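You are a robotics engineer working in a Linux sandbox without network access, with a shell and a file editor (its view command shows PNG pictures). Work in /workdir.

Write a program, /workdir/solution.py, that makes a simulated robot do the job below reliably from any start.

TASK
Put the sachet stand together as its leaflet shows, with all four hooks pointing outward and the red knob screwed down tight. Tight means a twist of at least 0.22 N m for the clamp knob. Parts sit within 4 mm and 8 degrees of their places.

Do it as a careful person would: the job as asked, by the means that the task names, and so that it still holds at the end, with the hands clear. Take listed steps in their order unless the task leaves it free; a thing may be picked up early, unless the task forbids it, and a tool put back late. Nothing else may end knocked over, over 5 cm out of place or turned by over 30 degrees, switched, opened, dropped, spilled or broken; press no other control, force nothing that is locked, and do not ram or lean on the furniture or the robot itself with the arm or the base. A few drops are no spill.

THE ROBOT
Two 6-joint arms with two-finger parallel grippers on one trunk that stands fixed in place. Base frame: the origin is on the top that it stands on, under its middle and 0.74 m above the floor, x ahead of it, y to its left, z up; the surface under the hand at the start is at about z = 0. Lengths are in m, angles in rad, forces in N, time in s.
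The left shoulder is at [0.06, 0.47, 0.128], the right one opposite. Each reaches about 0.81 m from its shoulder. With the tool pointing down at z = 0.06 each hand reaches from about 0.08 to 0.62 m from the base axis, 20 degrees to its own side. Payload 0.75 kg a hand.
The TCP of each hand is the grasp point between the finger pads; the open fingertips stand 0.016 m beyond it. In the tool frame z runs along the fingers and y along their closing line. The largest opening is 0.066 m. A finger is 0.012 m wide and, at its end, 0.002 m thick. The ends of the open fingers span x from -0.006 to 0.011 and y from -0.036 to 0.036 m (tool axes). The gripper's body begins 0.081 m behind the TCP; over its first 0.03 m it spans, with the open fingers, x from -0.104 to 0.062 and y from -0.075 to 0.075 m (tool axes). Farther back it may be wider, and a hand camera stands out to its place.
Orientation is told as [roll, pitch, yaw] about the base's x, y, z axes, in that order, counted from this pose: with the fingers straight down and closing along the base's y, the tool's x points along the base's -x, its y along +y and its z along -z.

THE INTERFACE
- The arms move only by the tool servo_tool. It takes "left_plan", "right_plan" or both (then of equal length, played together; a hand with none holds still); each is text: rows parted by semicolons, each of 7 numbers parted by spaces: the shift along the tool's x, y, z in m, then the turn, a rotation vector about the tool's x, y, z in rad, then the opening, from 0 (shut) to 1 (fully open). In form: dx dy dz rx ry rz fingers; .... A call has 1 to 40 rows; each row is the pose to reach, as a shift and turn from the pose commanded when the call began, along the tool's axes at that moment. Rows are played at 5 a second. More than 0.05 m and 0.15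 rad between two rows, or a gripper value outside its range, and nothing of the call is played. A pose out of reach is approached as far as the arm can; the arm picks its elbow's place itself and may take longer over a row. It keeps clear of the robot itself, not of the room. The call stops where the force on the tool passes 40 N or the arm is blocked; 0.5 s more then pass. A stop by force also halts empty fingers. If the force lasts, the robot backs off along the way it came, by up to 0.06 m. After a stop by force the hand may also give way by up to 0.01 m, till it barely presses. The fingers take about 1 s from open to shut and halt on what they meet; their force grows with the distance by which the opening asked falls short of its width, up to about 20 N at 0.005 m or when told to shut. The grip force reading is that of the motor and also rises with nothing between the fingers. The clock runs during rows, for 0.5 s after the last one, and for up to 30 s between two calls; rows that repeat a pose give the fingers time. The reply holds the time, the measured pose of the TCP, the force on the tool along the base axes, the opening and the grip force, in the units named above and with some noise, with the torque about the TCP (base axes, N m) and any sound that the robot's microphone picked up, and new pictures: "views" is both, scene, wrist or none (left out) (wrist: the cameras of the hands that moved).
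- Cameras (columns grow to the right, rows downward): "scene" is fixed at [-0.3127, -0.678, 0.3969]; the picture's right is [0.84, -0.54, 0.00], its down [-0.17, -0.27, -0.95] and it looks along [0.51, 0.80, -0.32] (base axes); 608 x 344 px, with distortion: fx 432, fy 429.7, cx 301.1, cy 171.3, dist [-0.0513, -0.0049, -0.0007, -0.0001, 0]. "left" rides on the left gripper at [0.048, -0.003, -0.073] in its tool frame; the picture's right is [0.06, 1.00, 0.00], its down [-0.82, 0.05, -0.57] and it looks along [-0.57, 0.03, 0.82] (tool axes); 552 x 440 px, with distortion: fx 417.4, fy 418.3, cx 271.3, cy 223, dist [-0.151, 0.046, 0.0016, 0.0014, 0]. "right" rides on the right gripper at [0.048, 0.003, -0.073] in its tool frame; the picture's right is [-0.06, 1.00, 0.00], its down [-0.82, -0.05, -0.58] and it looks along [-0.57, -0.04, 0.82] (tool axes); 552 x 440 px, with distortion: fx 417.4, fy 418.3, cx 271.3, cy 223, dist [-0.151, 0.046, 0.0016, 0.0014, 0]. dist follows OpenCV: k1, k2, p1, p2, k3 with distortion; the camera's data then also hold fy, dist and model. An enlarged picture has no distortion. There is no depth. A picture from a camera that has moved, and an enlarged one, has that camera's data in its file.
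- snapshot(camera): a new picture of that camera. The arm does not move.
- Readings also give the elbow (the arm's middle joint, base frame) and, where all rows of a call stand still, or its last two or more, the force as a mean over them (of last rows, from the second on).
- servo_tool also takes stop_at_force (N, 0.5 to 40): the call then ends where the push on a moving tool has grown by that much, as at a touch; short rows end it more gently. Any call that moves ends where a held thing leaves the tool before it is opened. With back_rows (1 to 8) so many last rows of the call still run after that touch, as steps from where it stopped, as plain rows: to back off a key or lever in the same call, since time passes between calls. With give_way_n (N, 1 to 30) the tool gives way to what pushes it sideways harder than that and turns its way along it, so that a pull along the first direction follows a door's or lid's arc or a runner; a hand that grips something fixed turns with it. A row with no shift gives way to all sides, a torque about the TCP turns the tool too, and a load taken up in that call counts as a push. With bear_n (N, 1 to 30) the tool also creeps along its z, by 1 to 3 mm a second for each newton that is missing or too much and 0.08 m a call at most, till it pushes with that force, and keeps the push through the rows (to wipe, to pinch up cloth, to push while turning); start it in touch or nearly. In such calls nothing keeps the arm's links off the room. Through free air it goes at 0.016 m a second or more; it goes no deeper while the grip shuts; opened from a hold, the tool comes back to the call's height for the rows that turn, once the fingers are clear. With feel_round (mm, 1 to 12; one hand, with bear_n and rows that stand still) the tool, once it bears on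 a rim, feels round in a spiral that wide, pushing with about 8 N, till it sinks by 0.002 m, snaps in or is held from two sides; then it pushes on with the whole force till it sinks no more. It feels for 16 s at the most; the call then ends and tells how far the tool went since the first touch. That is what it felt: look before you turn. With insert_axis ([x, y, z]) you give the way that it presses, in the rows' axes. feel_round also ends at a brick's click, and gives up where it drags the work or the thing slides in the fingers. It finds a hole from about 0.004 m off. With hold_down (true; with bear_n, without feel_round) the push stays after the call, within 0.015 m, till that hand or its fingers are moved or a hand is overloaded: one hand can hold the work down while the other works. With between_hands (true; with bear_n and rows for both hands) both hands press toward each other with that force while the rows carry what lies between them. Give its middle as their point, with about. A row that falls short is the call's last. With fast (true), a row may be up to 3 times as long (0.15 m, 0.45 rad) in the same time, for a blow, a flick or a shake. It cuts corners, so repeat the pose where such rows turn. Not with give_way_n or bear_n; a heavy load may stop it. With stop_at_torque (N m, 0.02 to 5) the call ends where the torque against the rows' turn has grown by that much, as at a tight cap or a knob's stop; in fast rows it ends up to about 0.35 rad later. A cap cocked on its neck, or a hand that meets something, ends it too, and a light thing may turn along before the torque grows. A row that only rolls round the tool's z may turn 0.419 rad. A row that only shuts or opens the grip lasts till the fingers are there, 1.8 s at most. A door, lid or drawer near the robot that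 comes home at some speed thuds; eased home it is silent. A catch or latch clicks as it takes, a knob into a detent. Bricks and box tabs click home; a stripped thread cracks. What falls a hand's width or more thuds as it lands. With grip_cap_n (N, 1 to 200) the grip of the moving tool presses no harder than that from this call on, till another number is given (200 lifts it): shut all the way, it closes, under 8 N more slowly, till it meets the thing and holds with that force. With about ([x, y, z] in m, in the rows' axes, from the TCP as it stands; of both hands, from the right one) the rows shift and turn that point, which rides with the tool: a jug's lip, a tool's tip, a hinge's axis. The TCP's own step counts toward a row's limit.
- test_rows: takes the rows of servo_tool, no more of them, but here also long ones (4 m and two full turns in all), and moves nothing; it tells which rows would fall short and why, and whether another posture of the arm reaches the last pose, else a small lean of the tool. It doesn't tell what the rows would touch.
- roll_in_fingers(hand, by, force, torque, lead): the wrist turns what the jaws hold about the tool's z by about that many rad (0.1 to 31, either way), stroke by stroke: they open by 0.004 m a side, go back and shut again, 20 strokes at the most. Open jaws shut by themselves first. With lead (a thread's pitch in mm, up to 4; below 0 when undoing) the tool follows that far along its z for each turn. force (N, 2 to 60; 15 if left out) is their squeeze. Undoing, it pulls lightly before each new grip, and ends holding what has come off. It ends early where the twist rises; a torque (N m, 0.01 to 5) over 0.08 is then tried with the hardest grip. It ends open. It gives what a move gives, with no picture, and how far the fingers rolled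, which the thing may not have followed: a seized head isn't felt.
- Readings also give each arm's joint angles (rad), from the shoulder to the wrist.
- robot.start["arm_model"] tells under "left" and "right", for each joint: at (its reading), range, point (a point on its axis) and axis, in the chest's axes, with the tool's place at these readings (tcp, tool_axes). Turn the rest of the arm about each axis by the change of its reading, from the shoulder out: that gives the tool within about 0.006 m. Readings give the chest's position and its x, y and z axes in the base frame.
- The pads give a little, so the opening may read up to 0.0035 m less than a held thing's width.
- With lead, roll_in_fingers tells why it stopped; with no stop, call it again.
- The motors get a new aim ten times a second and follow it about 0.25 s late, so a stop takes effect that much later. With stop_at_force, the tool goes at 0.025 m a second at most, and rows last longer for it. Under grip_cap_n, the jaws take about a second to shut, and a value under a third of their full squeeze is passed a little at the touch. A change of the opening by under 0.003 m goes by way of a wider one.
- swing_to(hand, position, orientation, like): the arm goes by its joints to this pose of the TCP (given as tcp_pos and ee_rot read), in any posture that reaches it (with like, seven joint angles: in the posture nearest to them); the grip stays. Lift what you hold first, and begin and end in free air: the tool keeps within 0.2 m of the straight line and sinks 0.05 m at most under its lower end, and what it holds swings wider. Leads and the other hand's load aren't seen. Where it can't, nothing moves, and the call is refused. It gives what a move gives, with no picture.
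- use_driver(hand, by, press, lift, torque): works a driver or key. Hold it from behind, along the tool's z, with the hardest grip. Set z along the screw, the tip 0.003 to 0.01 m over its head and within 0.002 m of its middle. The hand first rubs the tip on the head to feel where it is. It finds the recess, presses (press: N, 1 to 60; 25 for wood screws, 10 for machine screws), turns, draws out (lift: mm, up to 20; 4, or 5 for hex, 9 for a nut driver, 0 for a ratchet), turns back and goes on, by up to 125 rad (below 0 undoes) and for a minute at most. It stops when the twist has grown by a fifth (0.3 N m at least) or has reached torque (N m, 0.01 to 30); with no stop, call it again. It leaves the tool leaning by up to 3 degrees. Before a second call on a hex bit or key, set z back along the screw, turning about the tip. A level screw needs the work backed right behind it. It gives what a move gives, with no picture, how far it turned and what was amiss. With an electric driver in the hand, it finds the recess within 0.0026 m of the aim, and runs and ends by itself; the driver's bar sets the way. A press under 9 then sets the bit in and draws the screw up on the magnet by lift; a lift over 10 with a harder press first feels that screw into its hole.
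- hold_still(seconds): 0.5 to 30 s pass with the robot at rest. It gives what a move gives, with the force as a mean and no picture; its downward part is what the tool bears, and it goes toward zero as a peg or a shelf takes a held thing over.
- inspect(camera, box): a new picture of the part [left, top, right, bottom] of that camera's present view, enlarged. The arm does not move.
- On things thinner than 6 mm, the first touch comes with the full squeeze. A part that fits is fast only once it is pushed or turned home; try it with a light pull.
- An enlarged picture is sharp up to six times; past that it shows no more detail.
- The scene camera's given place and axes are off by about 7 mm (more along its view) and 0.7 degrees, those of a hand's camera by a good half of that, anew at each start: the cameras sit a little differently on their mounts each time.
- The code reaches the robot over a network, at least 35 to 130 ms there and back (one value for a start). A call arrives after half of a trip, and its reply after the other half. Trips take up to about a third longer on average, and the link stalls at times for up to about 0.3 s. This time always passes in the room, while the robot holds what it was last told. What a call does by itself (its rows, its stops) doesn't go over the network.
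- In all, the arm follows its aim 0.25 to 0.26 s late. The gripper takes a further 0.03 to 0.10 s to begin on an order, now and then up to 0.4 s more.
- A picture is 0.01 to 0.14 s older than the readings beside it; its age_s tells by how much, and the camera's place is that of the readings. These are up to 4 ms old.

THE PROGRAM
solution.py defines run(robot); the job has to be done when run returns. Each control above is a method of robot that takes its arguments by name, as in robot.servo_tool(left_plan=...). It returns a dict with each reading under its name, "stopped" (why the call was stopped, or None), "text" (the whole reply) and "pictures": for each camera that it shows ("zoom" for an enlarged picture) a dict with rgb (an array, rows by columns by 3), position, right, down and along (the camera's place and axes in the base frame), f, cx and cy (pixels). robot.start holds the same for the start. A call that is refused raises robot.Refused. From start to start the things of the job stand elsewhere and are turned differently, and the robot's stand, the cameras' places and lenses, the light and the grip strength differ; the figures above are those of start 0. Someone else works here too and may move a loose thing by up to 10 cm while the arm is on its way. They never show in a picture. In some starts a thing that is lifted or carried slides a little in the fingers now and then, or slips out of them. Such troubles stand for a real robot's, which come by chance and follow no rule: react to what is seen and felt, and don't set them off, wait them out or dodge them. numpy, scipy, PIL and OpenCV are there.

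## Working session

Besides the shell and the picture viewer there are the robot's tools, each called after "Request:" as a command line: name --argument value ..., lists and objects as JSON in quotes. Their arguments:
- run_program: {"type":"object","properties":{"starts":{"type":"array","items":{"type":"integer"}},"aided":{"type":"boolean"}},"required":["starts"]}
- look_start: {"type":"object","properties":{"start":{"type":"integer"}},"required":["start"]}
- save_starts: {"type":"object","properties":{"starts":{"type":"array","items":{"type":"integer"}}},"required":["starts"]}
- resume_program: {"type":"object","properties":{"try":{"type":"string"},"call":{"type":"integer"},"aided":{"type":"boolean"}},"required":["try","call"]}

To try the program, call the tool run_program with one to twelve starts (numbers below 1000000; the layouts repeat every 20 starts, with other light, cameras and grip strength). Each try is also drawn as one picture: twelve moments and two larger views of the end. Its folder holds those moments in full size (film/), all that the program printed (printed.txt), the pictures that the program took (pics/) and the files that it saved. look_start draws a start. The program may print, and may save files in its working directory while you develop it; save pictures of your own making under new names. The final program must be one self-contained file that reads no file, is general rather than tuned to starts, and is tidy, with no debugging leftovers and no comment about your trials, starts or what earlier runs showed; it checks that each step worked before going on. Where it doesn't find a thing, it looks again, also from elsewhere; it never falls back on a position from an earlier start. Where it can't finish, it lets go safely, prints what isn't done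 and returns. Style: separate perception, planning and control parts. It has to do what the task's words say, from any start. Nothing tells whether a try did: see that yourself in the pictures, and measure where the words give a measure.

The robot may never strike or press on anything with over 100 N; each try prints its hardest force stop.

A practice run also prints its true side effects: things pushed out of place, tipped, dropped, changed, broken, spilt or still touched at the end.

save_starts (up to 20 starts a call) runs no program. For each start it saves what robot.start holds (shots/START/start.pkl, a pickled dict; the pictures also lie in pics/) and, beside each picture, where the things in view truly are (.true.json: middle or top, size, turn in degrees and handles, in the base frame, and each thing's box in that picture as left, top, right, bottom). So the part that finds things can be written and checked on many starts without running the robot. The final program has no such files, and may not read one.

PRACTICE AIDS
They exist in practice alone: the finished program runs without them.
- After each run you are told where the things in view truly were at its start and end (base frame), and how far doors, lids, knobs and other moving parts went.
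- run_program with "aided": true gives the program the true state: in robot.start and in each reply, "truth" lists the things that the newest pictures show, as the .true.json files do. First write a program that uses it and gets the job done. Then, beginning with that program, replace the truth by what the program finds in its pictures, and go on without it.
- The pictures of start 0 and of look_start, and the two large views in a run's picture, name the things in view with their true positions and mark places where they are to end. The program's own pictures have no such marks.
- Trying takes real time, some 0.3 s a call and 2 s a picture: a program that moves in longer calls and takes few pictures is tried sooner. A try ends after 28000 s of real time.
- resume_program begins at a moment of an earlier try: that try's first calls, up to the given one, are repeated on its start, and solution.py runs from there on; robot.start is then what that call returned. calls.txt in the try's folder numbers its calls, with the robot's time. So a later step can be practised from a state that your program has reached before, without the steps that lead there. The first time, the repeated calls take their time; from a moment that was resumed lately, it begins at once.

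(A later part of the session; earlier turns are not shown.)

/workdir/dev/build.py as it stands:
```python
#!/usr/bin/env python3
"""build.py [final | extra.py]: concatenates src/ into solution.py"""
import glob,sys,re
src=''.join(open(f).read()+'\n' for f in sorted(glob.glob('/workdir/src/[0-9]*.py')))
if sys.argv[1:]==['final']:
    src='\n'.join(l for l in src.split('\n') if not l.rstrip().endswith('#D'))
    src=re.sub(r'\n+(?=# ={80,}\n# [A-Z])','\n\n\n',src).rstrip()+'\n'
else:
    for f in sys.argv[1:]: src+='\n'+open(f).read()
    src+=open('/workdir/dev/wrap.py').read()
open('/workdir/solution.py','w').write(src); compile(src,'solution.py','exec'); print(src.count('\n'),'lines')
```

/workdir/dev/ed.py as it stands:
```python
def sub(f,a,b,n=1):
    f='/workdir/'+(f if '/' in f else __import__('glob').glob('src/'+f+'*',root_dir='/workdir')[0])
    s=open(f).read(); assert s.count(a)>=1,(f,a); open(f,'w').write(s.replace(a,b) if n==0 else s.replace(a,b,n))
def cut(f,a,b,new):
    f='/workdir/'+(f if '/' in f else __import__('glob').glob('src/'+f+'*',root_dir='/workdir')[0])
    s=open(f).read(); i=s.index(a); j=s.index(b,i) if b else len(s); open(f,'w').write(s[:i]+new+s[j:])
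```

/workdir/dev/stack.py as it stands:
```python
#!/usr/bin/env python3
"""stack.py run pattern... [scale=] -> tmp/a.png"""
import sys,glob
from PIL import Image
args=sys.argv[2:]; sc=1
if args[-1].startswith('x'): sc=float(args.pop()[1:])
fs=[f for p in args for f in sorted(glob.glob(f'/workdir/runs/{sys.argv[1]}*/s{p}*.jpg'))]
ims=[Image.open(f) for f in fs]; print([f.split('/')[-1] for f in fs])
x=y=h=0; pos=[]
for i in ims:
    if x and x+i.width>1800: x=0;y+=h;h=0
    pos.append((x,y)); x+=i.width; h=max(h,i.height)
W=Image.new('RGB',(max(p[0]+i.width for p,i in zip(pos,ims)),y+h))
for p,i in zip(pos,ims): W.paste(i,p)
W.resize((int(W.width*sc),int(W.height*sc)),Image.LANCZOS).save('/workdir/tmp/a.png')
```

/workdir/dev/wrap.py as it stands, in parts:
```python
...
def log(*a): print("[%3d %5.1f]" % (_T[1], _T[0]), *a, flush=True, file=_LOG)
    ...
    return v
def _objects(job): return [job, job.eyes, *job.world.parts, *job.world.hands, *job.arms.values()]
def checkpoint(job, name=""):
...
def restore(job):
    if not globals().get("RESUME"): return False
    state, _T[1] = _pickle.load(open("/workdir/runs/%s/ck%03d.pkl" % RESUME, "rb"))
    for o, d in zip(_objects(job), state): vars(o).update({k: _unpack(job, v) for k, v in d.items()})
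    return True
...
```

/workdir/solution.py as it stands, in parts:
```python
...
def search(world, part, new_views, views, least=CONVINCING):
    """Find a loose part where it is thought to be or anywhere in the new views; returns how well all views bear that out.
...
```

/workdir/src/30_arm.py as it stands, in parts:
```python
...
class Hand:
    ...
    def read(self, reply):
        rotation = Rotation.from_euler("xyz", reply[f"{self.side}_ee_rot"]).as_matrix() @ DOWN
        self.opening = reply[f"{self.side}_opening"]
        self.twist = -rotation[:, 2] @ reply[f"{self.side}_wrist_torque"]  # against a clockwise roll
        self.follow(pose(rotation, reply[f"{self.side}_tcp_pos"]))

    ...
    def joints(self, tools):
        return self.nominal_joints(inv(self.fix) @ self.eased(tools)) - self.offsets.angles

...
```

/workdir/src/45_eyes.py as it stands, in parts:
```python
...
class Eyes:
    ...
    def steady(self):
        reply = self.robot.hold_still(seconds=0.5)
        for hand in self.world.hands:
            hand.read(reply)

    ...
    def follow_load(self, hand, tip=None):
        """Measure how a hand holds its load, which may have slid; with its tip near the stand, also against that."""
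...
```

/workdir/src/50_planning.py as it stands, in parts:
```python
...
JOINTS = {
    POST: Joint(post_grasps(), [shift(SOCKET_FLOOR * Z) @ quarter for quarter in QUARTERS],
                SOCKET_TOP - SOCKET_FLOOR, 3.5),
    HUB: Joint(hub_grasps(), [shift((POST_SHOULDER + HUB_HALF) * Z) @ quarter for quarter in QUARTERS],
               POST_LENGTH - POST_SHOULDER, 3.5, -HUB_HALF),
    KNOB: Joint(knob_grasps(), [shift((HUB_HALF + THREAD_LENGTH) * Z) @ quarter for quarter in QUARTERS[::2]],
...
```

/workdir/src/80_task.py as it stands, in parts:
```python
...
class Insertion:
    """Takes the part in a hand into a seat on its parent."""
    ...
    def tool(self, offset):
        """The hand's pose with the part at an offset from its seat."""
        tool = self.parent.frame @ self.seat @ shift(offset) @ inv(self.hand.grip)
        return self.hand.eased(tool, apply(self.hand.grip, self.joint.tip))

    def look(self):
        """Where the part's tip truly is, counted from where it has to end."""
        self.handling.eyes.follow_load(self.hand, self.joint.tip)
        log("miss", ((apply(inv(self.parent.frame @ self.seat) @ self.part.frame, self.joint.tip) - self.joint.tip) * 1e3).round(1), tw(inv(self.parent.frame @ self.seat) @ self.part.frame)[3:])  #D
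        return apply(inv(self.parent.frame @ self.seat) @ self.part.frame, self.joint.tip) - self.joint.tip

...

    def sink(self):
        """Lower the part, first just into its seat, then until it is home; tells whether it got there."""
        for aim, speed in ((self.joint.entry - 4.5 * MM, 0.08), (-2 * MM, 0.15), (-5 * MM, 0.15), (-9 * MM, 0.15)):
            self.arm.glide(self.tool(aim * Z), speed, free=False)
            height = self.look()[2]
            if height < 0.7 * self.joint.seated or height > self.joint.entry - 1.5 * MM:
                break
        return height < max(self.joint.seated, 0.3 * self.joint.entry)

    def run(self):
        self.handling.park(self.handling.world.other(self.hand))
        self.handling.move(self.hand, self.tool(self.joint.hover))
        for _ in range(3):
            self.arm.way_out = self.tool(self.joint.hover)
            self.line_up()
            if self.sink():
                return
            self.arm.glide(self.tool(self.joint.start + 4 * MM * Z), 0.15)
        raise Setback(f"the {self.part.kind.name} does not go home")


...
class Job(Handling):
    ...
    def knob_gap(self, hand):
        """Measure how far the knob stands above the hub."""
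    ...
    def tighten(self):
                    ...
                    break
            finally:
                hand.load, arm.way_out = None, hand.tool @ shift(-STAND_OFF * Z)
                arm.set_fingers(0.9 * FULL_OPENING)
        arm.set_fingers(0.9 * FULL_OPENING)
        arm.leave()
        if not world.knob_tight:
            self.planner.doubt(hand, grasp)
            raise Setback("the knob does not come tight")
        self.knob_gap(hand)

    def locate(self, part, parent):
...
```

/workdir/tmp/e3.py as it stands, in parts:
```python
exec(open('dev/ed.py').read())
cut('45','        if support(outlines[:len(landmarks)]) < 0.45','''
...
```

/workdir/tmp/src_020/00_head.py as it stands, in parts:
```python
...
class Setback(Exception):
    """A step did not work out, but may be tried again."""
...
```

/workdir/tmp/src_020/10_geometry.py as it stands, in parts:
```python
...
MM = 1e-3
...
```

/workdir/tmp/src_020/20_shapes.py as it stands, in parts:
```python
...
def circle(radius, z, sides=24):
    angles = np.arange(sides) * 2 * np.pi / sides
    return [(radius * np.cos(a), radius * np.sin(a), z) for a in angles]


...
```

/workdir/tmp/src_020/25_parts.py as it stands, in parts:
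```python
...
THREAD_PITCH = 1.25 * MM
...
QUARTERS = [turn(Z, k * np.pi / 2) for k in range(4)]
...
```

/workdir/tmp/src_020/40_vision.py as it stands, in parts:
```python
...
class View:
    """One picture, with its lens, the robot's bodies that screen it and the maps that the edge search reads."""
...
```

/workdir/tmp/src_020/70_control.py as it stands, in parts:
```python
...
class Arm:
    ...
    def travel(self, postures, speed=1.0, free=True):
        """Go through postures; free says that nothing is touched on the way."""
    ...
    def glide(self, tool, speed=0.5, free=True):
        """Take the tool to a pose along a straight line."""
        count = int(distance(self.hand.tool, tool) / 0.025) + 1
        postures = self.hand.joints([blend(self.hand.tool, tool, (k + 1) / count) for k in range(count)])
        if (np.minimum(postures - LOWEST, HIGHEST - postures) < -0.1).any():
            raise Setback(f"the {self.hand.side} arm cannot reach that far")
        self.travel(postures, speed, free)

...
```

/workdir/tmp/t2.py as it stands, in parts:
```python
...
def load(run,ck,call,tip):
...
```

```bash
cd /workdir && grep "^\[" runs/021_start26/log.txt | sed -n '/^\[341/,/^\[361/p' | cut -c1-190; python3 dev/stack.py 021_start26 "345*" "349*" "353*" x0.9
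```

```text
[341 558.7]    study knob 2 [0.88]
[341 558.7]    study knob 8 [0.44]
[341 558.7]    study hook 2 [0.78, 0.69]
[341 558.7] load hook [-0.1 -0.  -0.2  0.1  0.4  0. ]
[341 558.7]    fix left [ 0.2 -0.8  1.7 -0.   0.3 -0.3] [array([ 0.1, -0.7,  0.9,  0.1,  0. , -0. ])]
[341 558.7] miss [ 0.7  0.3 18.4] [0.7 0.3 0.1]
[345 564.5]    study knob 2 [0.86]
[345 564.5]    study knob 2 [0.71]
[345 564.5]    study hook 2 [0.76, 0.69]
[345 564.5] load hook [ 0.2 -0.2 -0.2 -0.3 -0.3  0.4]
[345 564.5]    fix left [-0.1 -0.8  2.4  0.1  0.3 -0.5] [array([ 0. , -0.6,  1.1,  0.1,  0. , -0. ])]
[345 564.5] miss [ 0.2  0.2 11.4] [-0.5 -0.1  0.1]
[349 569.1]    study knob 2 [0.85]
[349 569.1]    study knob 2 [0.76]
[349 569.1]    study hook 2 [0.78, 0.71]
[349 569.1] load hook [ 0.4 -0.  -0.3 -0.7 -0.1  0. ]
[349 569.1]    fix left [-0.5 -0.9  2.8  0.1  0.4 -0.5] [array([ 0. , -0.8,  0.9,  0.1,  0. , -0. ])]
[349 569.1] miss [ 0.2  0.2 10.6] [-2.2 -1.4  0.5]
[353 573.8]    study knob 8 [0.43]
[353 573.8]    study knob 2 [0.75]
[353 573.8]    study hook 2 [0.73, 0.69]
[353 573.8] load hook [ 0.1  0.1  0.  -0.2 -0.1 -0.2]
[353 573.8]    fix left [-0.8 -0.8  2.7  0.   0.4 -0.5] [array([ 0.1, -0.6,  0.4,  0.1,  0. ,  0. ])]
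[353 573.8] miss [4.5 2.2 9.1] [-2.7  0.3  0.1]
[357 580.1]    study knob 6 [0.86]
[357 580.1]    study knob 2 [0.79]
[357 580.1]    study hook 2 [0.76, 0.63]
[357 580.1] load hook [-0.  -0.1 -0.  -0.6 -0.   0.1]
[357 580.1]    fix left [-0.5 -1.3  3.7  0.1  0.5 -0.5] [array([ 0. , -0.9,  0.7,  0.1, -0. , -0.1])]
[357 580.1] miss [ 0.6 -0.3  9.7] [-1.6 -3.6  1.8]
[361 587.2]    study knob 2 [0.89]
['s345_42_load.jpg', 's349_43_load.jpg', 's353_44_load.jpg']
```

View /workdir/tmp/a.png

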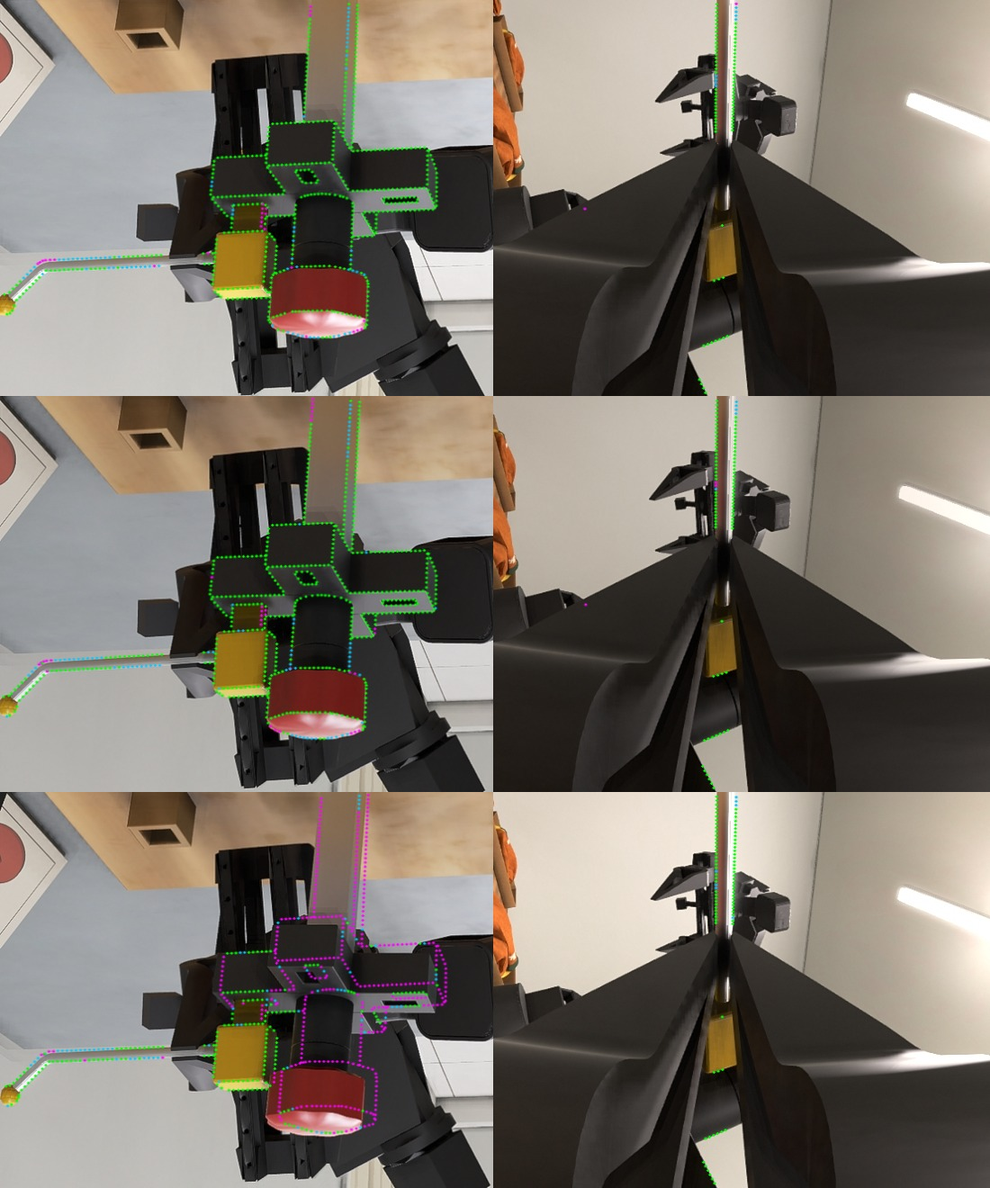

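```bash
cd /workdir && cat > tmp/e4.py <<'EOF'
exec(open('dev/ed.py').read())
cut('80','    def sink(self):','    def run(self):\n        self.handling.park','''    def lower(self, height, speed):
        self.arm.glide(self.tool(height * Z), speed, free=False)
        return self.look()

    def enter(self):
        """Lower the part gently until its tip is in the seat; tells whether it is."""
        for depth in (4.5, 6, 8):
            miss = self.lower(self.joint.entry - depth * MM, 0.08)
            inside = miss[2] < self.joint.entry - 1.5 * MM
            if inside or np.hypot(*miss[:2]) > 3 * MM:
                break
        return inside

    def ease(self, height):
        """Free a part that jams: press lightly and lead it round in a small circle."""
        offsets = [3 * MM * quarter[:3, 0] + (height - 4 * MM) * Z for quarter in QUARTERS]
        self.arm.travel(self.hand.joints([self.tool(offset) for offset in offsets + offsets[:1]]), 0.1, free=False)

    def sink(self):
        """Push the part home; tells whether it got there."""
        height, most = 0.0, max(self.joint.seated, 0.3 * self.joint.entry)
        for depth in (2, 5, 9):
            if height > most:
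                self.ease(height)
            height = self.lower(-depth * MM, 0.15)[2]
            if height < 0.7 * self.joint.seated:
                break
        return height < most

''')
sub('80','            if self.sink():','            if self.enter() and self.sink():')
sub('80','''            raise Setback("the knob does not come tight")
        self.knob_gap(hand)
''','''            raise Setback("the knob does not come tight")
        world.knob_tight = self.knob_gap(hand) < THREAD_PITCH
''')
EOF
python3 tmp/e4.py; ls runs/021_start26/ck3* runs/021_start30/ck3* runs/021_start37/ck0*
cat > tmp/mkresume.py <<'EOF'
import sys
run,ck=sys.argv[1],int(sys.argv[2]); n=int(sys.argv[3]) if len(sys.argv)>3 else 1
open('/workdir/tmp/exp_res.py','w').write(f'''
RESUME=({run!r},{ck})
_init=Job.__init__
def _i(self,robot):
    _init(self,robot); restore(self); self.eyes.first_views=[self.eyes.lenses and View(self.eyes.lenses["scene"],self.eyes.scene_camera)]
    _u=self.world.undone; left=len(_u())-{n}
    self.world.undone=lambda:_u() if len(_u())>left else []
Job.__init__=_i; Job.review=lambda s:None
''')
EOF
sed -n '/^3[23][0-9] /p' runs/021_start26/calls.txt | head -20
```

```text
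runs/021_start26/ck313.pkl
runs/021_start26/ck332.pkl
runs/021_start30/ck308.pkl
runs/021_start30/ck326.pkl
runs/021_start37/ck000.pkl
runs/021_start37/ck041.pkl
runs/021_start37/ck058.pkl
320 528.5 s servo_tool
321 530.4 s servo_tool
322 531.5 s hold_still
323 531.6 s snapshot
324 533.7 s servo_tool
325 534.7 s servo_tool
326 536.5 s servo_tool
327 537.8 s servo_tool
328 539.4 s servo_tool
329 540.5 s hold_still
330 540.6 s inspect
331 540.8 s inspect
332 541.0 s snapshot
333 550.5 s servo_tool
334 551.6 s hold_still
335 551.8 s inspect
336 552.0 s snapshot
337 556.7 s servo_tool
338 557.5 s servo_tool
339 558.7 s hold_still
```

```bash
cd /workdir && python3 tmp/mkresume.py 021_start26 332 && python3 dev/build.py tmp/exp_res.py
```

```text
2439 lines
```

Request:
resume_program --try "021_start26" --call 332 --aided true

```text
start 26: the program ran to its end; ended at 588 s after 25 calls; force stops 0; side effects: none; picture: runs/022_start26/film.png
truly, at the start (base frame, m): stand foot middle [0.314, 0.015, 0.033], turned -90.0 degrees; square post middle [0.444, 0.145, 0.092], turned -90.0 degrees; cross hub middle [0.316, 0.233, 0.017], turned -104.0 degrees; display hook middle [0.418, -0.097, 0.016], turned -174.0 degrees; display hook middle [0.437, -0.199, 0.016], turned -145.0 degrees; display hook middle [0.439, 0.055, 0.016], turned -59.0 degrees; display hook middle [0.161, -0.218, 0.007], turned -112.0 degrees; clamp knob middle [0.492, 0.134, 0.033], turned 20.0 degrees; stand kit board middle [0.359, 0.015, 0.017], turned -90.0 degrees; stand leaflet middle [0.629, 0.015, 0.133], turned -90.0 degrees; red dishcloth middle [0.448, -0.464, 0.019]; yellow duster middle [0.414, 0.486, 0.014]
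truly, at the end (base frame, m): stand foot middle [0.314, 0.015, 0.033], turned -90.0 degrees; square post middle [0.314, 0.015, 0.108], turned -92.0 degrees; cross hub middle [0.314, 0.015, 0.168], turned -179.0 degrees; display hook middle [0.42, -0.104, 0.016], turned -166.0 degrees; display hook middle [0.437, -0.199, 0.016], turned -145.0 degrees; display hook middle [0.421, -0.047, 0.016], turned 40.0 degrees; display hook middle [0.161, -0.218, 0.007], turned -112.0 degrees; clamp knob middle [0.314, 0.015, 0.199], turned 142.0 degrees; yellow duster middle [0.414, 0.486, 0.014]; red dishcloth middle [0.448, -0.464, 0.019]; stand kit board middle [0.359, 0.015, 0.017], turned -90.0 degrees
```

```bash
cd /workdir && grep -E "miss|seat |closed|plan|SETB|Trace|Err|stopped" runs/022_start26/log.txt | cut -c1-150; python3 dev/stack.py 022_start26 "3[45]*" x0.6
```

```text
[340 560.2] seat knob [-0.2  0.1 -0.  -0.1  0.1 -3.1]
[355 577.9] seat knob [-0.2  0.1  0.  -0.2  0.1 -7.3]
['s340_01_seat.jpg', 's355_02_seat.jpg']
```

```bash
cd /workdir && sed -i 's/def _objects(job): return \[job, job.eyes, \*job.world.parts, \*job.world.hands, \*job.arms.values()\]/def _objects(job): return [job, job.eyes, *job.world.parts, *job.world.hands, *job.arms.values()]/' dev/wrap.py && sed -i 's/    _u=self.world.undone; left/    self.world.knob_tight=any(h.parent or h.seat is not None for h in self.world.hooks)\n    _u=self.world.undone; left/' tmp/mkresume.py && cat >> tmp/mkresume.py <<'EOF'
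open('/workdir/tmp/exp_res.py','a').write('''
_r=restore
def restore(job):
    _r(job)
    for p in job.world.parts:
        if p.seat is not None: p.seat=next((s for s in JOINTS[p.kind].seats if np.allclose(s,p.seat)),p.seat)
''')
EOF
python3 tmp/mkresume.py 021_start26 332 && python3 dev/build.py tmp/exp_res.py
```

```text
2446 lines
```

Request:
resume_program --try "021_start26" --call 332 --aided true

```text
start 26: the program crashed; ended at 540 s after 0 calls; force stops 0; side effects: hs hook2 is still touched; picture: runs/023_start26/film.png
truly, at the start (base frame, m): stand foot middle [0.314, 0.015, 0.033], turned -90.0 degrees; square post middle [0.444, 0.145, 0.092], turned -90.0 degrees; cross hub middle [0.316, 0.233, 0.017], turned -104.0 degrees; display hook middle [0.418, -0.097, 0.016], turned -174.0 degrees; display hook middle [0.437, -0.199, 0.016], turned -145.0 degrees; display hook middle [0.439, 0.055, 0.016], turned -59.0 degrees; display hook middle [0.161, -0.218, 0.007], turned -112.0 degrees; clamp knob middle [0.492, 0.134, 0.033], turned 20.0 degrees; stand kit board middle [0.359, 0.015, 0.017], turned -90.0 degrees; stand leaflet middle [0.629, 0.015, 0.133], turned -90.0 degrees; red dishcloth middle [0.448, -0.464, 0.019]; yellow duster middle [0.414, 0.486, 0.014]
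truly, at the end (base frame, m): stand foot middle [0.314, 0.015, 0.033], turned -90.0 degrees; square post middle [0.314, 0.015, 0.108], turned -89.0 degrees; cross hub middle [0.314, 0.015, 0.168], turned -176.0 degrees; display hook middle [0.418, -0.097, 0.016], turned -174.0 degrees; display hook middle [0.437, -0.199, 0.016], turned -145.0 degrees; display hook middle [0.439, 0.057, 0.049], turned -56.0 degrees; display hook middle [0.161, -0.218, 0.007], turned -112.0 degrees; clamp knob middle [0.314, 0.015, 0.199], turned 147.0 degrees; stand kit board middle [0.359, 0.015, 0.017], turned -90.0 degrees; stand leaflet middle [0.629, 0.015, 0.133], turned -90.0 degrees; red dishcloth middle [0.448, -0.464, 0.019]; yellow duster middle [0.414, 0.486, 0.014]
Traceback (most recent call last):
  File "solution.py", line 2357, in <module>
    _r=restore
       ^^^^^^^
NameError: name 'restore' is not defined
```

```bash
cd /workdir && grep -E "miss|seat |closed|plan|SETB|Trace|Err|stopped" runs/023_start26/log.txt | cut -c1-150
```

```text
grep: runs/023_start26/log.txt: No such file or directory
```

```bash
cd /workdir && cat > tmp/mkresume.py <<'EOF'
import sys
run,ck=sys.argv[1],int(sys.argv[2]); n=int(sys.argv[3]) if len(sys.argv)>3 else 1
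open('/workdir/tmp/exp_res.py','w').write(f'''
RESUME=({run!r},{ck})
_init=Job.__init__
def _i(self,robot):
    _init(self,robot); restore(self); self.eyes.first_views=[View(self.eyes.lenses["scene"],self.eyes.scene_camera)]
    for p in self.world.parts:
        if p.seat is not None: p.seat=next((s for s in JOINTS[p.kind].seats if np.allclose(s,p.seat)),p.seat)
    self.world.knob_tight=any(h.parent or h.seat is not None for h in self.world.hooks)
    _u=self.world.undone; left=len(_u())-{n}
    self.world.undone=lambda:_u() if len(_u())>left else []
Job.__init__=_i; Job.review=lambda s:None
''')
EOF
python3 tmp/mkresume.py 021_start26 332 && python3 dev/build.py tmp/exp_res.py
```

```text
2442 lines
```

Request:
resume_program --try "021_start26" --call 332 --aided true

```text
start 26: the program ran to its end; ended at 598 s after 28 calls; force stops 0; side effects: none; picture: runs/024_start26/film.png
truly, at the start (base frame, m): stand foot middle [0.314, 0.015, 0.033], turned -90.0 degrees; square post middle [0.444, 0.145, 0.092], turned -90.0 degrees; cross hub middle [0.316, 0.233, 0.017], turned -104.0 degrees; display hook middle [0.418, -0.097, 0.016], turned -174.0 degrees; display hook middle [0.437, -0.199, 0.016], turned -145.0 degrees; display hook middle [0.439, 0.055, 0.016], turned -59.0 degrees; display hook middle [0.161, -0.218, 0.007], turned -112.0 degrees; clamp knob middle [0.492, 0.134, 0.033], turned 20.0 degrees; stand kit board middle [0.359, 0.015, 0.017], turned -90.0 degrees; stand leaflet middle [0.629, 0.015, 0.133], turned -90.0 degrees; red dishcloth middle [0.448, -0.464, 0.019]; yellow duster middle [0.414, 0.486, 0.014]
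truly, at the end (base frame, m): stand foot middle [0.314, 0.015, 0.033], turned -90.0 degrees; square post middle [0.314, 0.015, 0.108], turned -90.0 degrees; cross hub middle [0.314, 0.015, 0.168], turned -177.0 degrees; display hook middle [0.418, -0.097, 0.016], turned -174.0 degrees; display hook middle [0.437, -0.199, 0.016], turned -145.0 degrees; display hook middle [0.386, 0.02, 0.18], turned 4.0 degrees; display hook middle [0.161, -0.218, 0.007], turned -112.0 degrees; clamp knob middle [0.314, 0.015, 0.199], turned 146.0 degrees; yellow duster middle [0.414, 0.486, 0.014]; red dishcloth middle [0.448, -0.464, 0.019]; stand kit board middle [0.359, 0.015, 0.017], turned -90.0 degrees
```

```bash
cd /workdir && grep -E "miss|seat |closed|plan|SETB|Trace|Err|stopped" runs/024_start26/log.txt | cut -c1-150
```

```text
[337 552.8] miss [ 5.7 -2.1 28.6] [ 0.3  0.4 -2.7]
[345 564.8] miss [ 1.4  0.3 17.1] [0.8 0.3 0.5]
[349 571.5] miss [ 0.7  0.2 11. ] [-0.4 -0.1  0.3]
[353 576.5] miss [ 0.4 -1.7  0.7] [-1.8  0.1 -0.2]
[358 585.0] seat hook [ 1.1 -0.   0.2 -1.5  0.7  0.1]
```

```bash
cd /workdir && python3 tmp/mkresume.py 021_start26 332 && cat >> tmp/exp_res.py <<'EOF'
def run(robot):
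    job=Job(robot); w=job.world; hand=w.hands[0]; job.arms[hand].aim=None; job.arms[hand].way_out=None
    job.eyes.steady(); job.eyes.follow_load(hand)
    ins=Insertion(job,hand,w.hub,hand.load.seat); ins.look()
    _e=ins.ease
    def ease(h): log("EASE"); _e(h); ins.look()
    ins.ease=ease
    log("sink",ins.sink())
EOF
python3 dev/build.py tmp/exp_res.py
```

```text
2450 lines
```

Request:
resume_program --try "021_start26" --call 345 --aided true

```text
start 26: the program ran to its end; ended at 594 s after 20 calls; force stops 0; side effects: hs hook2 is still touched; picture: runs/025_start26/film.png
truly, at the start (base frame, m): stand foot middle [0.314, 0.015, 0.033], turned -90.0 degrees; square post middle [0.444, 0.145, 0.092], turned -90.0 degrees; cross hub middle [0.316, 0.233, 0.017], turned -104.0 degrees; display hook middle [0.418, -0.097, 0.016], turned -174.0 degrees; display hook middle [0.437, -0.199, 0.016], turned -145.0 degrees; display hook middle [0.439, 0.055, 0.016], turned -59.0 degrees; display hook middle [0.161, -0.218, 0.007], turned -112.0 degrees; clamp knob middle [0.492, 0.134, 0.033], turned 20.0 degrees; stand kit board middle [0.359, 0.015, 0.017], turned -90.0 degrees; stand leaflet middle [0.629, 0.015, 0.133], turned -90.0 degrees; red dishcloth middle [0.448, -0.464, 0.019]; yellow duster middle [0.414, 0.486, 0.014]
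truly, at the end (base frame, m): stand foot middle [0.314, 0.015, 0.033], turned -90.0 degrees; square post middle [0.316, 0.014, 0.108], turned -90.0 degrees; cross hub middle [0.318, 0.014, 0.168], turned -177.0 degrees; display hook middle [0.418, -0.097, 0.016], turned -174.0 degrees; display hook middle [0.437, -0.199, 0.016], turned -145.0 degrees; display hook middle [0.39, 0.017, 0.178], turned 3.0 degrees; display hook middle [0.161, -0.218, 0.007], turned -112.0 degrees; clamp knob middle [0.319, 0.014, 0.2], turned 145.0 degrees; stand kit board middle [0.359, 0.015, 0.017], turned -90.0 degrees; stand leaflet middle [0.629, 0.015, 0.133], turned -90.0 degrees; red dishcloth middle [0.448, -0.464, 0.019]
```

```bash
cd /workdir && grep -E "miss|seat |closed|plan|SETB|Trace|Err|stopped|EASE|sink" runs/025_start26/log.txt | cut -c1-150
```

```text
[339 568.8] miss [ 0.3  0.4 12. ] [-1.1 -0.  -1.4]
[344 577.8] miss [ 0.3 -0.  10. ] [-2.7 -2.2  1.6]
[344 577.8] EASE
[348 587.8] miss [ 1.  -0.2  3.8] [-1.  -0.6 -1.2]
[352 593.7] miss [ 0.2 -2.1  0.6] [-1.3  0.5 -0.2]
[352 593.7] sink True
```

```bash
cd /workdir && cat src/10_geometry.py src/20_shapes.py; python3 dev/build.py final; awk 'length>120{print FILENAME":"NR": "length}' solution.py | wc -l; python3 -m pyflakes solution.py 2>&1 | head; which flake8 pylint ruff black 2>/dev/null
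```

```text
# ======================================================================================
# Geometry
# ======================================================================================

MM = 1e-3
DEG = np.pi / 180
X, Y, Z = np.eye(3)
IDENTITY = np.eye(4)
RANDOM = np.random.default_rng(0)
DOWN = np.diag([-1.0, 1.0, -1.0])  # tool axes with the fingers straight down


def pose(rotation=np.eye(3), position=(0, 0, 0)):
    frame = IDENTITY.copy()
    frame[:3, :3], frame[:3, 3] = rotation, position
    return frame


def shift(*position):
    return pose(position=np.ravel(position))


def turn(axis, angle):
    """Pure rotation about an axis through the origin."""
    return pose(cv2.Rodrigues(np.asarray(axis, float) * angle)[0])


def rotations(vectors):
    """Rotation matrices for a stack of rotation vectors."""
    return Rotation.from_rotvec(vectors.reshape(-1, 3)).as_matrix().reshape(*vectors.shape, 3)


def inv(frame):
    return pose(frame[:3, :3].T, -frame[:3, :3].T @ frame[:3, 3])


def apply(frame, points):
    return np.asarray(points) @ frame[:3, :3].T + frame[:3, 3]


def twist_of(frame):
    """Shift and rotation vector of a frame, as six numbers."""
    return np.r_[frame[:3, 3], Rotation.from_matrix(frame[:3, :3]).as_rotvec()]


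def frame_of(twist):
    return pose(cv2.Rodrigues(np.asarray(twist[3:], float))[0], twist[:3])


def blend(start, end, share):
    return start @ frame_of(twist_of(inv(start) @ end) * share)


def unit(vector):
    return vector / np.maximum(np.linalg.norm(vector, axis=-1, keepdims=True), 1e-12)


def cross_matrix(v):
    return np.array([[0, -v[2], v[1]], [v[2], 0, -v[0]], [-v[1], v[0], 0]])


def adjoint(frame):
    rotation = frame[:3, :3]
    return np.block([[rotation, cross_matrix(frame[:3, 3]) @ rotation], [np.zeros((3, 3)), rotation]])


def angle_between(a, b):
    return np.arccos(np.clip((unit(a) * unit(b)).sum(-1), -1, 1))


def aligning(a, b):
    """Smallest rotation that takes direction a to direction b."""
    return turn(unit(np.cross(a, b)), angle_between(a, b))


def heading(vector):
    return np.arctan2(vector[1], vector[0])


def wrap(angle, period=2 * np.pi):
    return (angle + period / 2) % period - period / 2


def distance(a, b):
    return np.linalg.norm(a[:3, 3] - b[:3, 3])


def spread(mm, degrees):
    """Standard deviations of a pose; each argument is one number or one per axis."""
    return np.r_[np.broadcast_to(mm, 3) * MM, np.broadcast_to(degrees, 3) * DEG]


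# ======================================================================================
# Shapes: unions of convex solids, measured in mm
# ======================================================================================

PLAIN, YELLOW, RED, WOOD, WIRE = range(5)  # paints, which tell how an outline is recognised


class Solid:
    """Convex hull of some points, with its face planes and its edges, which may be rounded off."""

    def __init__(self, points, paint=PLAIN, rounding=0.0):
        self.points = np.asarray(points, float) * MM
        hull = ConvexHull(self.points.copy())
        self.planes = np.unique(hull.equations.round(7), axis=0)
        self.centre = self.points.mean(0)
        self.radius = np.linalg.norm(self.points - self.centre, axis=1).max()
        for point in self.points if rounding else ():
            normals = self.planes[np.abs(self.planes @ np.r_[point, 1]) < 1e-6, :3]
            point -= np.linalg.lstsq(normals, np.full(len(normals), rounding * MM), rcond=None)[0]
        self.edges = []  # end, end, normal, normal, is a crease, paint, rounding
        probes = []
        for face, (corners, neighbours) in enumerate(zip(hull.simplices, hull.neighbors)):
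            for k, other in enumerate(neighbours):
                n, m = hull.equations[face, :3], hull.equations[other, :3]
                if other > face and n @ m < 1 - 1e-6:
                    self.edges.append((*np.delete(corners, k), n, m, n @ m < 0.64, paint, rounding * MM))
                    ends = hull.points[np.delete(corners, k)]
                    probes.append(np.linspace(*ends, int(np.linalg.norm(ends[1] - ends[0]) / (4 * MM)) + 2))
        probes = np.vstack(probes)
        cell = max(2.5 * MM, self.radius / 12)
        self.probes = probes[np.unique(np.floor(probes / cell), axis=0, return_index=True)[1]]

    def gap(self, points):
        """Lower bound of the distance from points to the solid; negative inside."""
        return (points @ self.planes[:, :3].T + self.planes[:, 3]).max(-1)

    def hides(self, eye, points, margin):
        """Which points lie behind the solid, grown by margin, when seen from eye."""
        rays = points - eye
        lengths = np.linalg.norm(rays, axis=1)
        miss = np.linalg.norm(np.cross(rays, self.centre - eye), axis=1) / lengths
        hidden = miss < self.radius + 3 * abs(margin)
        slope = rays[hidden] @ self.planes[:, :3].T
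        slope[np.abs(slope) < 1e-12] = 1e-12
        crossing = (margin - self.planes[:, :3] @ eye - self.planes[:, 3]) / slope
        enter = np.where(slope < 0, crossing, 0).max(1)
        leave = np.where(slope > 0, crossing, np.inf).min(1)
        hidden[hidden] = (enter < leave) & (enter < 1 - 0.3 * MM / lengths[hidden])
        return hidden


class Rim:
    """Line that shows from one side, such as the mouth of a hole in a flat face."""

    def __init__(self, points, normal=Z, closed=True):
        self.points = np.asarray(points, float) * MM
        count = len(self.points)
        self.edges = [(k, (k + 1) % count, normal, normal, True, PLAIN, 0.0) for k in range(count - (not closed))]


class Shape:
    def __init__(self, solids, rims=()):
        self.solids = solids
        pieces = [*solids, *rims]
        self.points = np.vstack([piece.points for piece in pieces])
        self.centre = (self.points.min(0) + self.points.max(0)) / 2
        self.radius = np.linalg.norm(self.points - self.centre, axis=1).max()
        self.probes = np.vstack([self.points, *(solid.probes for solid in solids)])
        first = np.cumsum([0] + [len(piece.points) for piece in pieces])
        rows = [(first[k] + e[0], first[k] + e[1], *e[2:], k) for k, piece in enumerate(pieces) for e in piece.edges]
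        (self.tail, self.head, self.left, self.right,
         self.crease, self.paint, self.rounding, self.owner) = map(np.array, zip(*rows))


class Body:
    """A rigid thing with a pose and a margin of doubt around it; one without a shape is a camera."""

    def __init__(self, shape, frame, margin=0.0):
        self.shape, self.frame, self.margin = shape, frame, margin

    @property
    def centre(self):
        return apply(self.frame, self.shape.centre)

    def move(self, change):
        self.frame = self.frame @ frame_of(change)

    def moved(self, motion):
        """A copy that is carried by a motion in the base frame."""
        return Body(self.shape, motion @ self.frame, self.margin)


def rectangle(length, width, z, x=0.0, y=0.0):
    return [(x + i * length / 2, y + j * width / 2, z) for i, j in ((1, 1), (-1, 1), (-1, -1), (1, -1))]


def circle(radius, z, sides=24):
    angles = np.arange(sides) * 2 * np.pi / sides
    return [(radius * np.cos(a), radius * np.sin(a), z) for a in angles]


def box(length, width, bottom, top, x=0.0, y=0.0):
    return rectangle(length, width, bottom, x, y) + rectangle(length, width, top, x, y)


def rod(start, end, radius):
    tilt = aligning(Z, np.subtract(end, start))
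    ring = apply(tilt, circle(radius, 0, 12))
    return np.vstack([ring + start, ring + end])


def ball(centre, radius):
    rings = [circle(radius * np.cos(a), radius * np.sin(a), 12) for a in np.linspace(-75, 75, 6) * DEG]
    return np.vstack(rings) + centre


2311 lines
26
python3.13: No module named pyflakes
```

```bash
cd /workdir && cat > dev/lint.py <<'EOF'
import ast,re,collections
src=open('/workdir/solution.py').read(); tree=ast.parse(src)
words=collections.Counter(re.findall(r'[A-Za-z_]\w*',src))
for n in ast.walk(tree):
    if isinstance(n,(ast.FunctionDef,ast.ClassDef)) and words[n.name]<2 and not n.name.startswith('__'): print('unused',n.name)
    if isinstance(n,ast.FunctionDef):
        loads={m.id for m in ast.walk(n) if isinstance(m,ast.Name) and isinstance(m.ctx,ast.Load)}
        for a in n.args.args:
            if a.arg not in loads and a.arg!='self': print('unused arg',n.name,a.arg)
        for m in ast.walk(n):
            if isinstance(m,ast.Name) and isinstance(m.ctx,ast.Store) and m.id not in loads and m.id!='_': print('unused var',n.name,m.id)
    if isinstance(n,ast.Attribute) and isinstance(n.ctx,ast.Store) and words[n.attr]<2: print('unused attr',n.attr)
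for n in tree.body:
    for m in ast.walk(n) if isinstance(n,(ast.Assign,ast.Import,ast.ImportFrom)) else ():
        name=m.id if isinstance(m,ast.Name) and isinstance(m.ctx,ast.Store) else m.name if isinstance(m,ast.alias) else None
        if name and name!='numpy' and words[name]<2: print('unused',name)
L=src.split('\n')
for k,l in enumerate(L):
    if len(l)>120: print(k+1,len(l),l.strip())
    if re.search(r'\b(log|shot|checkpoint|tw|gname)\(',l): print('debug',l)
    if l.startswith('# ====') and L[k+1].startswith('# ') and not(L[k-1]==L[k-2]=='' and L[k-3]): print('blank lines before banner',k+1,L[k+1])
EOF
python3 dev/lint.py; cat dev/build.py
```

```text
unused wrap
unused var add_fingers outlines
unused arg conclude label
256 122 """A sort of thing: how it can rest and how unsteadily, the turn after which it looks the same, its telltale paint."""
301 123 [stance(7, X, 90), stance(7, X, -90), stance(15.7, Y, 15.6), stance(16.3), stance(22, X, 180)], 360, YELLOW, (9, 0, 8),
465 122 cost = np.exp(-np.maximum(room, 0) / (0.1, 0.1, 0.3, 0.2, 0.1, 0.1)).sum(-1) + np.abs(q) @ (0, 0, 0, 0.1, 0, 0.06)
505 127 steps = [f"{part.kind.name} not in place" for part in (self.post, self.hub, self.knob, *self.hooks) if not part.parent]
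603 124 bent = np.c_[x * scale + 2 * p1 * x * y + p2 * (r2 + 2 * x * x), y * scale + 2 * p2 * x * y + p1 * (r2 + 2 * y * y)]
753 125 pixels, normals, paints = (np.concatenate(column) for column in zip(*((o.pixels, o.normals, o.paint) for o in outlines)))
792 127 self.subject.frame = self.origin() @ self.frame @ self.pivot @ frame_of(RANDOM.normal(0, self.sigma)) @ inv(self.pivot)
901 134 shares = {view: support([outline for outline in best.outlines if outline.view is view], 2 + 2 * len(views)) for view in views}
1039 122 """Find a loose part where it is thought to be or anywhere in the new views; returns how well all views bear that out.
1044 123 for frames in itertools.chain([] if part.frame is None else [[part.frame]], guesses(world, part, new_views, blockers)):
1129 124 PLAY = {FOOT: spread((1.5, 1.5, 0.3), (0.1, 0.1, 2)), POST: spread((0.3, 0.3, 0.6), (1, 1, 2)), HUB: spread(0.4, (1, 1, 3)),
1148 123 """A new view from a hand, else from the scene camera; enlarged around a point, or None if that is out of sight."""
1193 127 play = [Tie(foot, PLAY[FOOT], frame=upright), *(Tie(part, PLAY[part.kind], part.parent, part.seat) for part in others)]
1249 131 cameras = self.studied(hand, apply(parent.frame @ part.seat, part.shape.centre), max(0.075, 1.4 * part.shape.radius), True)
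1286 121 for quarter, lean, height in itertools.product(QUARTERS, (0, 20, -20, 40, -40, 65, -65, 90, -90), (116, 80, 50, 20)):
1318 132 yield Grasp((x, 0, 8), leaning(-top, X, lean), sign * closing, 4, cost, x < 50, 3 - abs(lean) / 22, 7 - 2 * slanted)
1423 124 nearby = np.stack([tools, tools @ shift(-STAND_OFF / 2 * Z), tools @ shift(-STAND_OFF * Z), shift(lift) @ tools], 1)
1440 124 return 0.6 * (not clear(opened[:2] + shut[:2], upright, MM)) + 0.4 * (not clear(shut[2:], things, 6 * MM)), blockers
1459 125 return self.ways([grasp for grasp in joint.grasps if grasp.fitting], goal, goal[:3, :3] @ joint.hover, things, maybe)
1473 125 return all(clear(gripper(moving.frame @ shift(-back * Z), moving.opening), gripper(still.frame, still.width), 1 * MM)
1504 121 """Cost of getting a part that is held in a way to its seat: straight, through the other hand or by the table."""
1530 122 ways[body] = self.finishes(parts[0].kind, body.frame, things, [other for other in maybe if other is not body])
1685 121 # A joint's reading less its aim, for falling and for rising angles: by friction alone, and per m that the tool juts out.
1752 124 rows = np.maximum(np.linalg.norm(moves[:, :3], axis=1) / ROW_SHIFT, np.linalg.norm(moves[:, 3:], axis=1) / ROW_TURN)
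1793 122 """What is missing to a pose: the shift of a point, given in the tool's axes, and the turn; in the base's axes."""
2111 128 sits = miss is not None and miss[2] < joint.seated and np.hypot(*miss[:2]) < 2.5 * MM and np.hypot(*miss[3:5]) < 7 * DEG
#!/usr/bin/env python3
"""build.py [final | extra.py]: concatenates src/ into solution.py"""
import glob,sys,re
src=''.join(open(f).read()+'\n' for f in sorted(glob.glob('/workdir/src/[0-9]*.py')))
if sys.argv[1:]==['final']:
    src='\n'.join(l for l in src.split('\n') if not l.rstrip().endswith('#D'))
    src=re.sub(r'\n+(?=# ={80,}\n# [A-Z])','\n\n\n',src).rstrip()+'\n'
else:
    for f in sys.argv[1:]: src+='\n'+open(f).read()
    src+=open('/workdir/dev/wrap.py').read()
open('/workdir/solution.py','w').write(src); compile(src,'solution.py','exec'); print(src.count('\n'),'lines')
```

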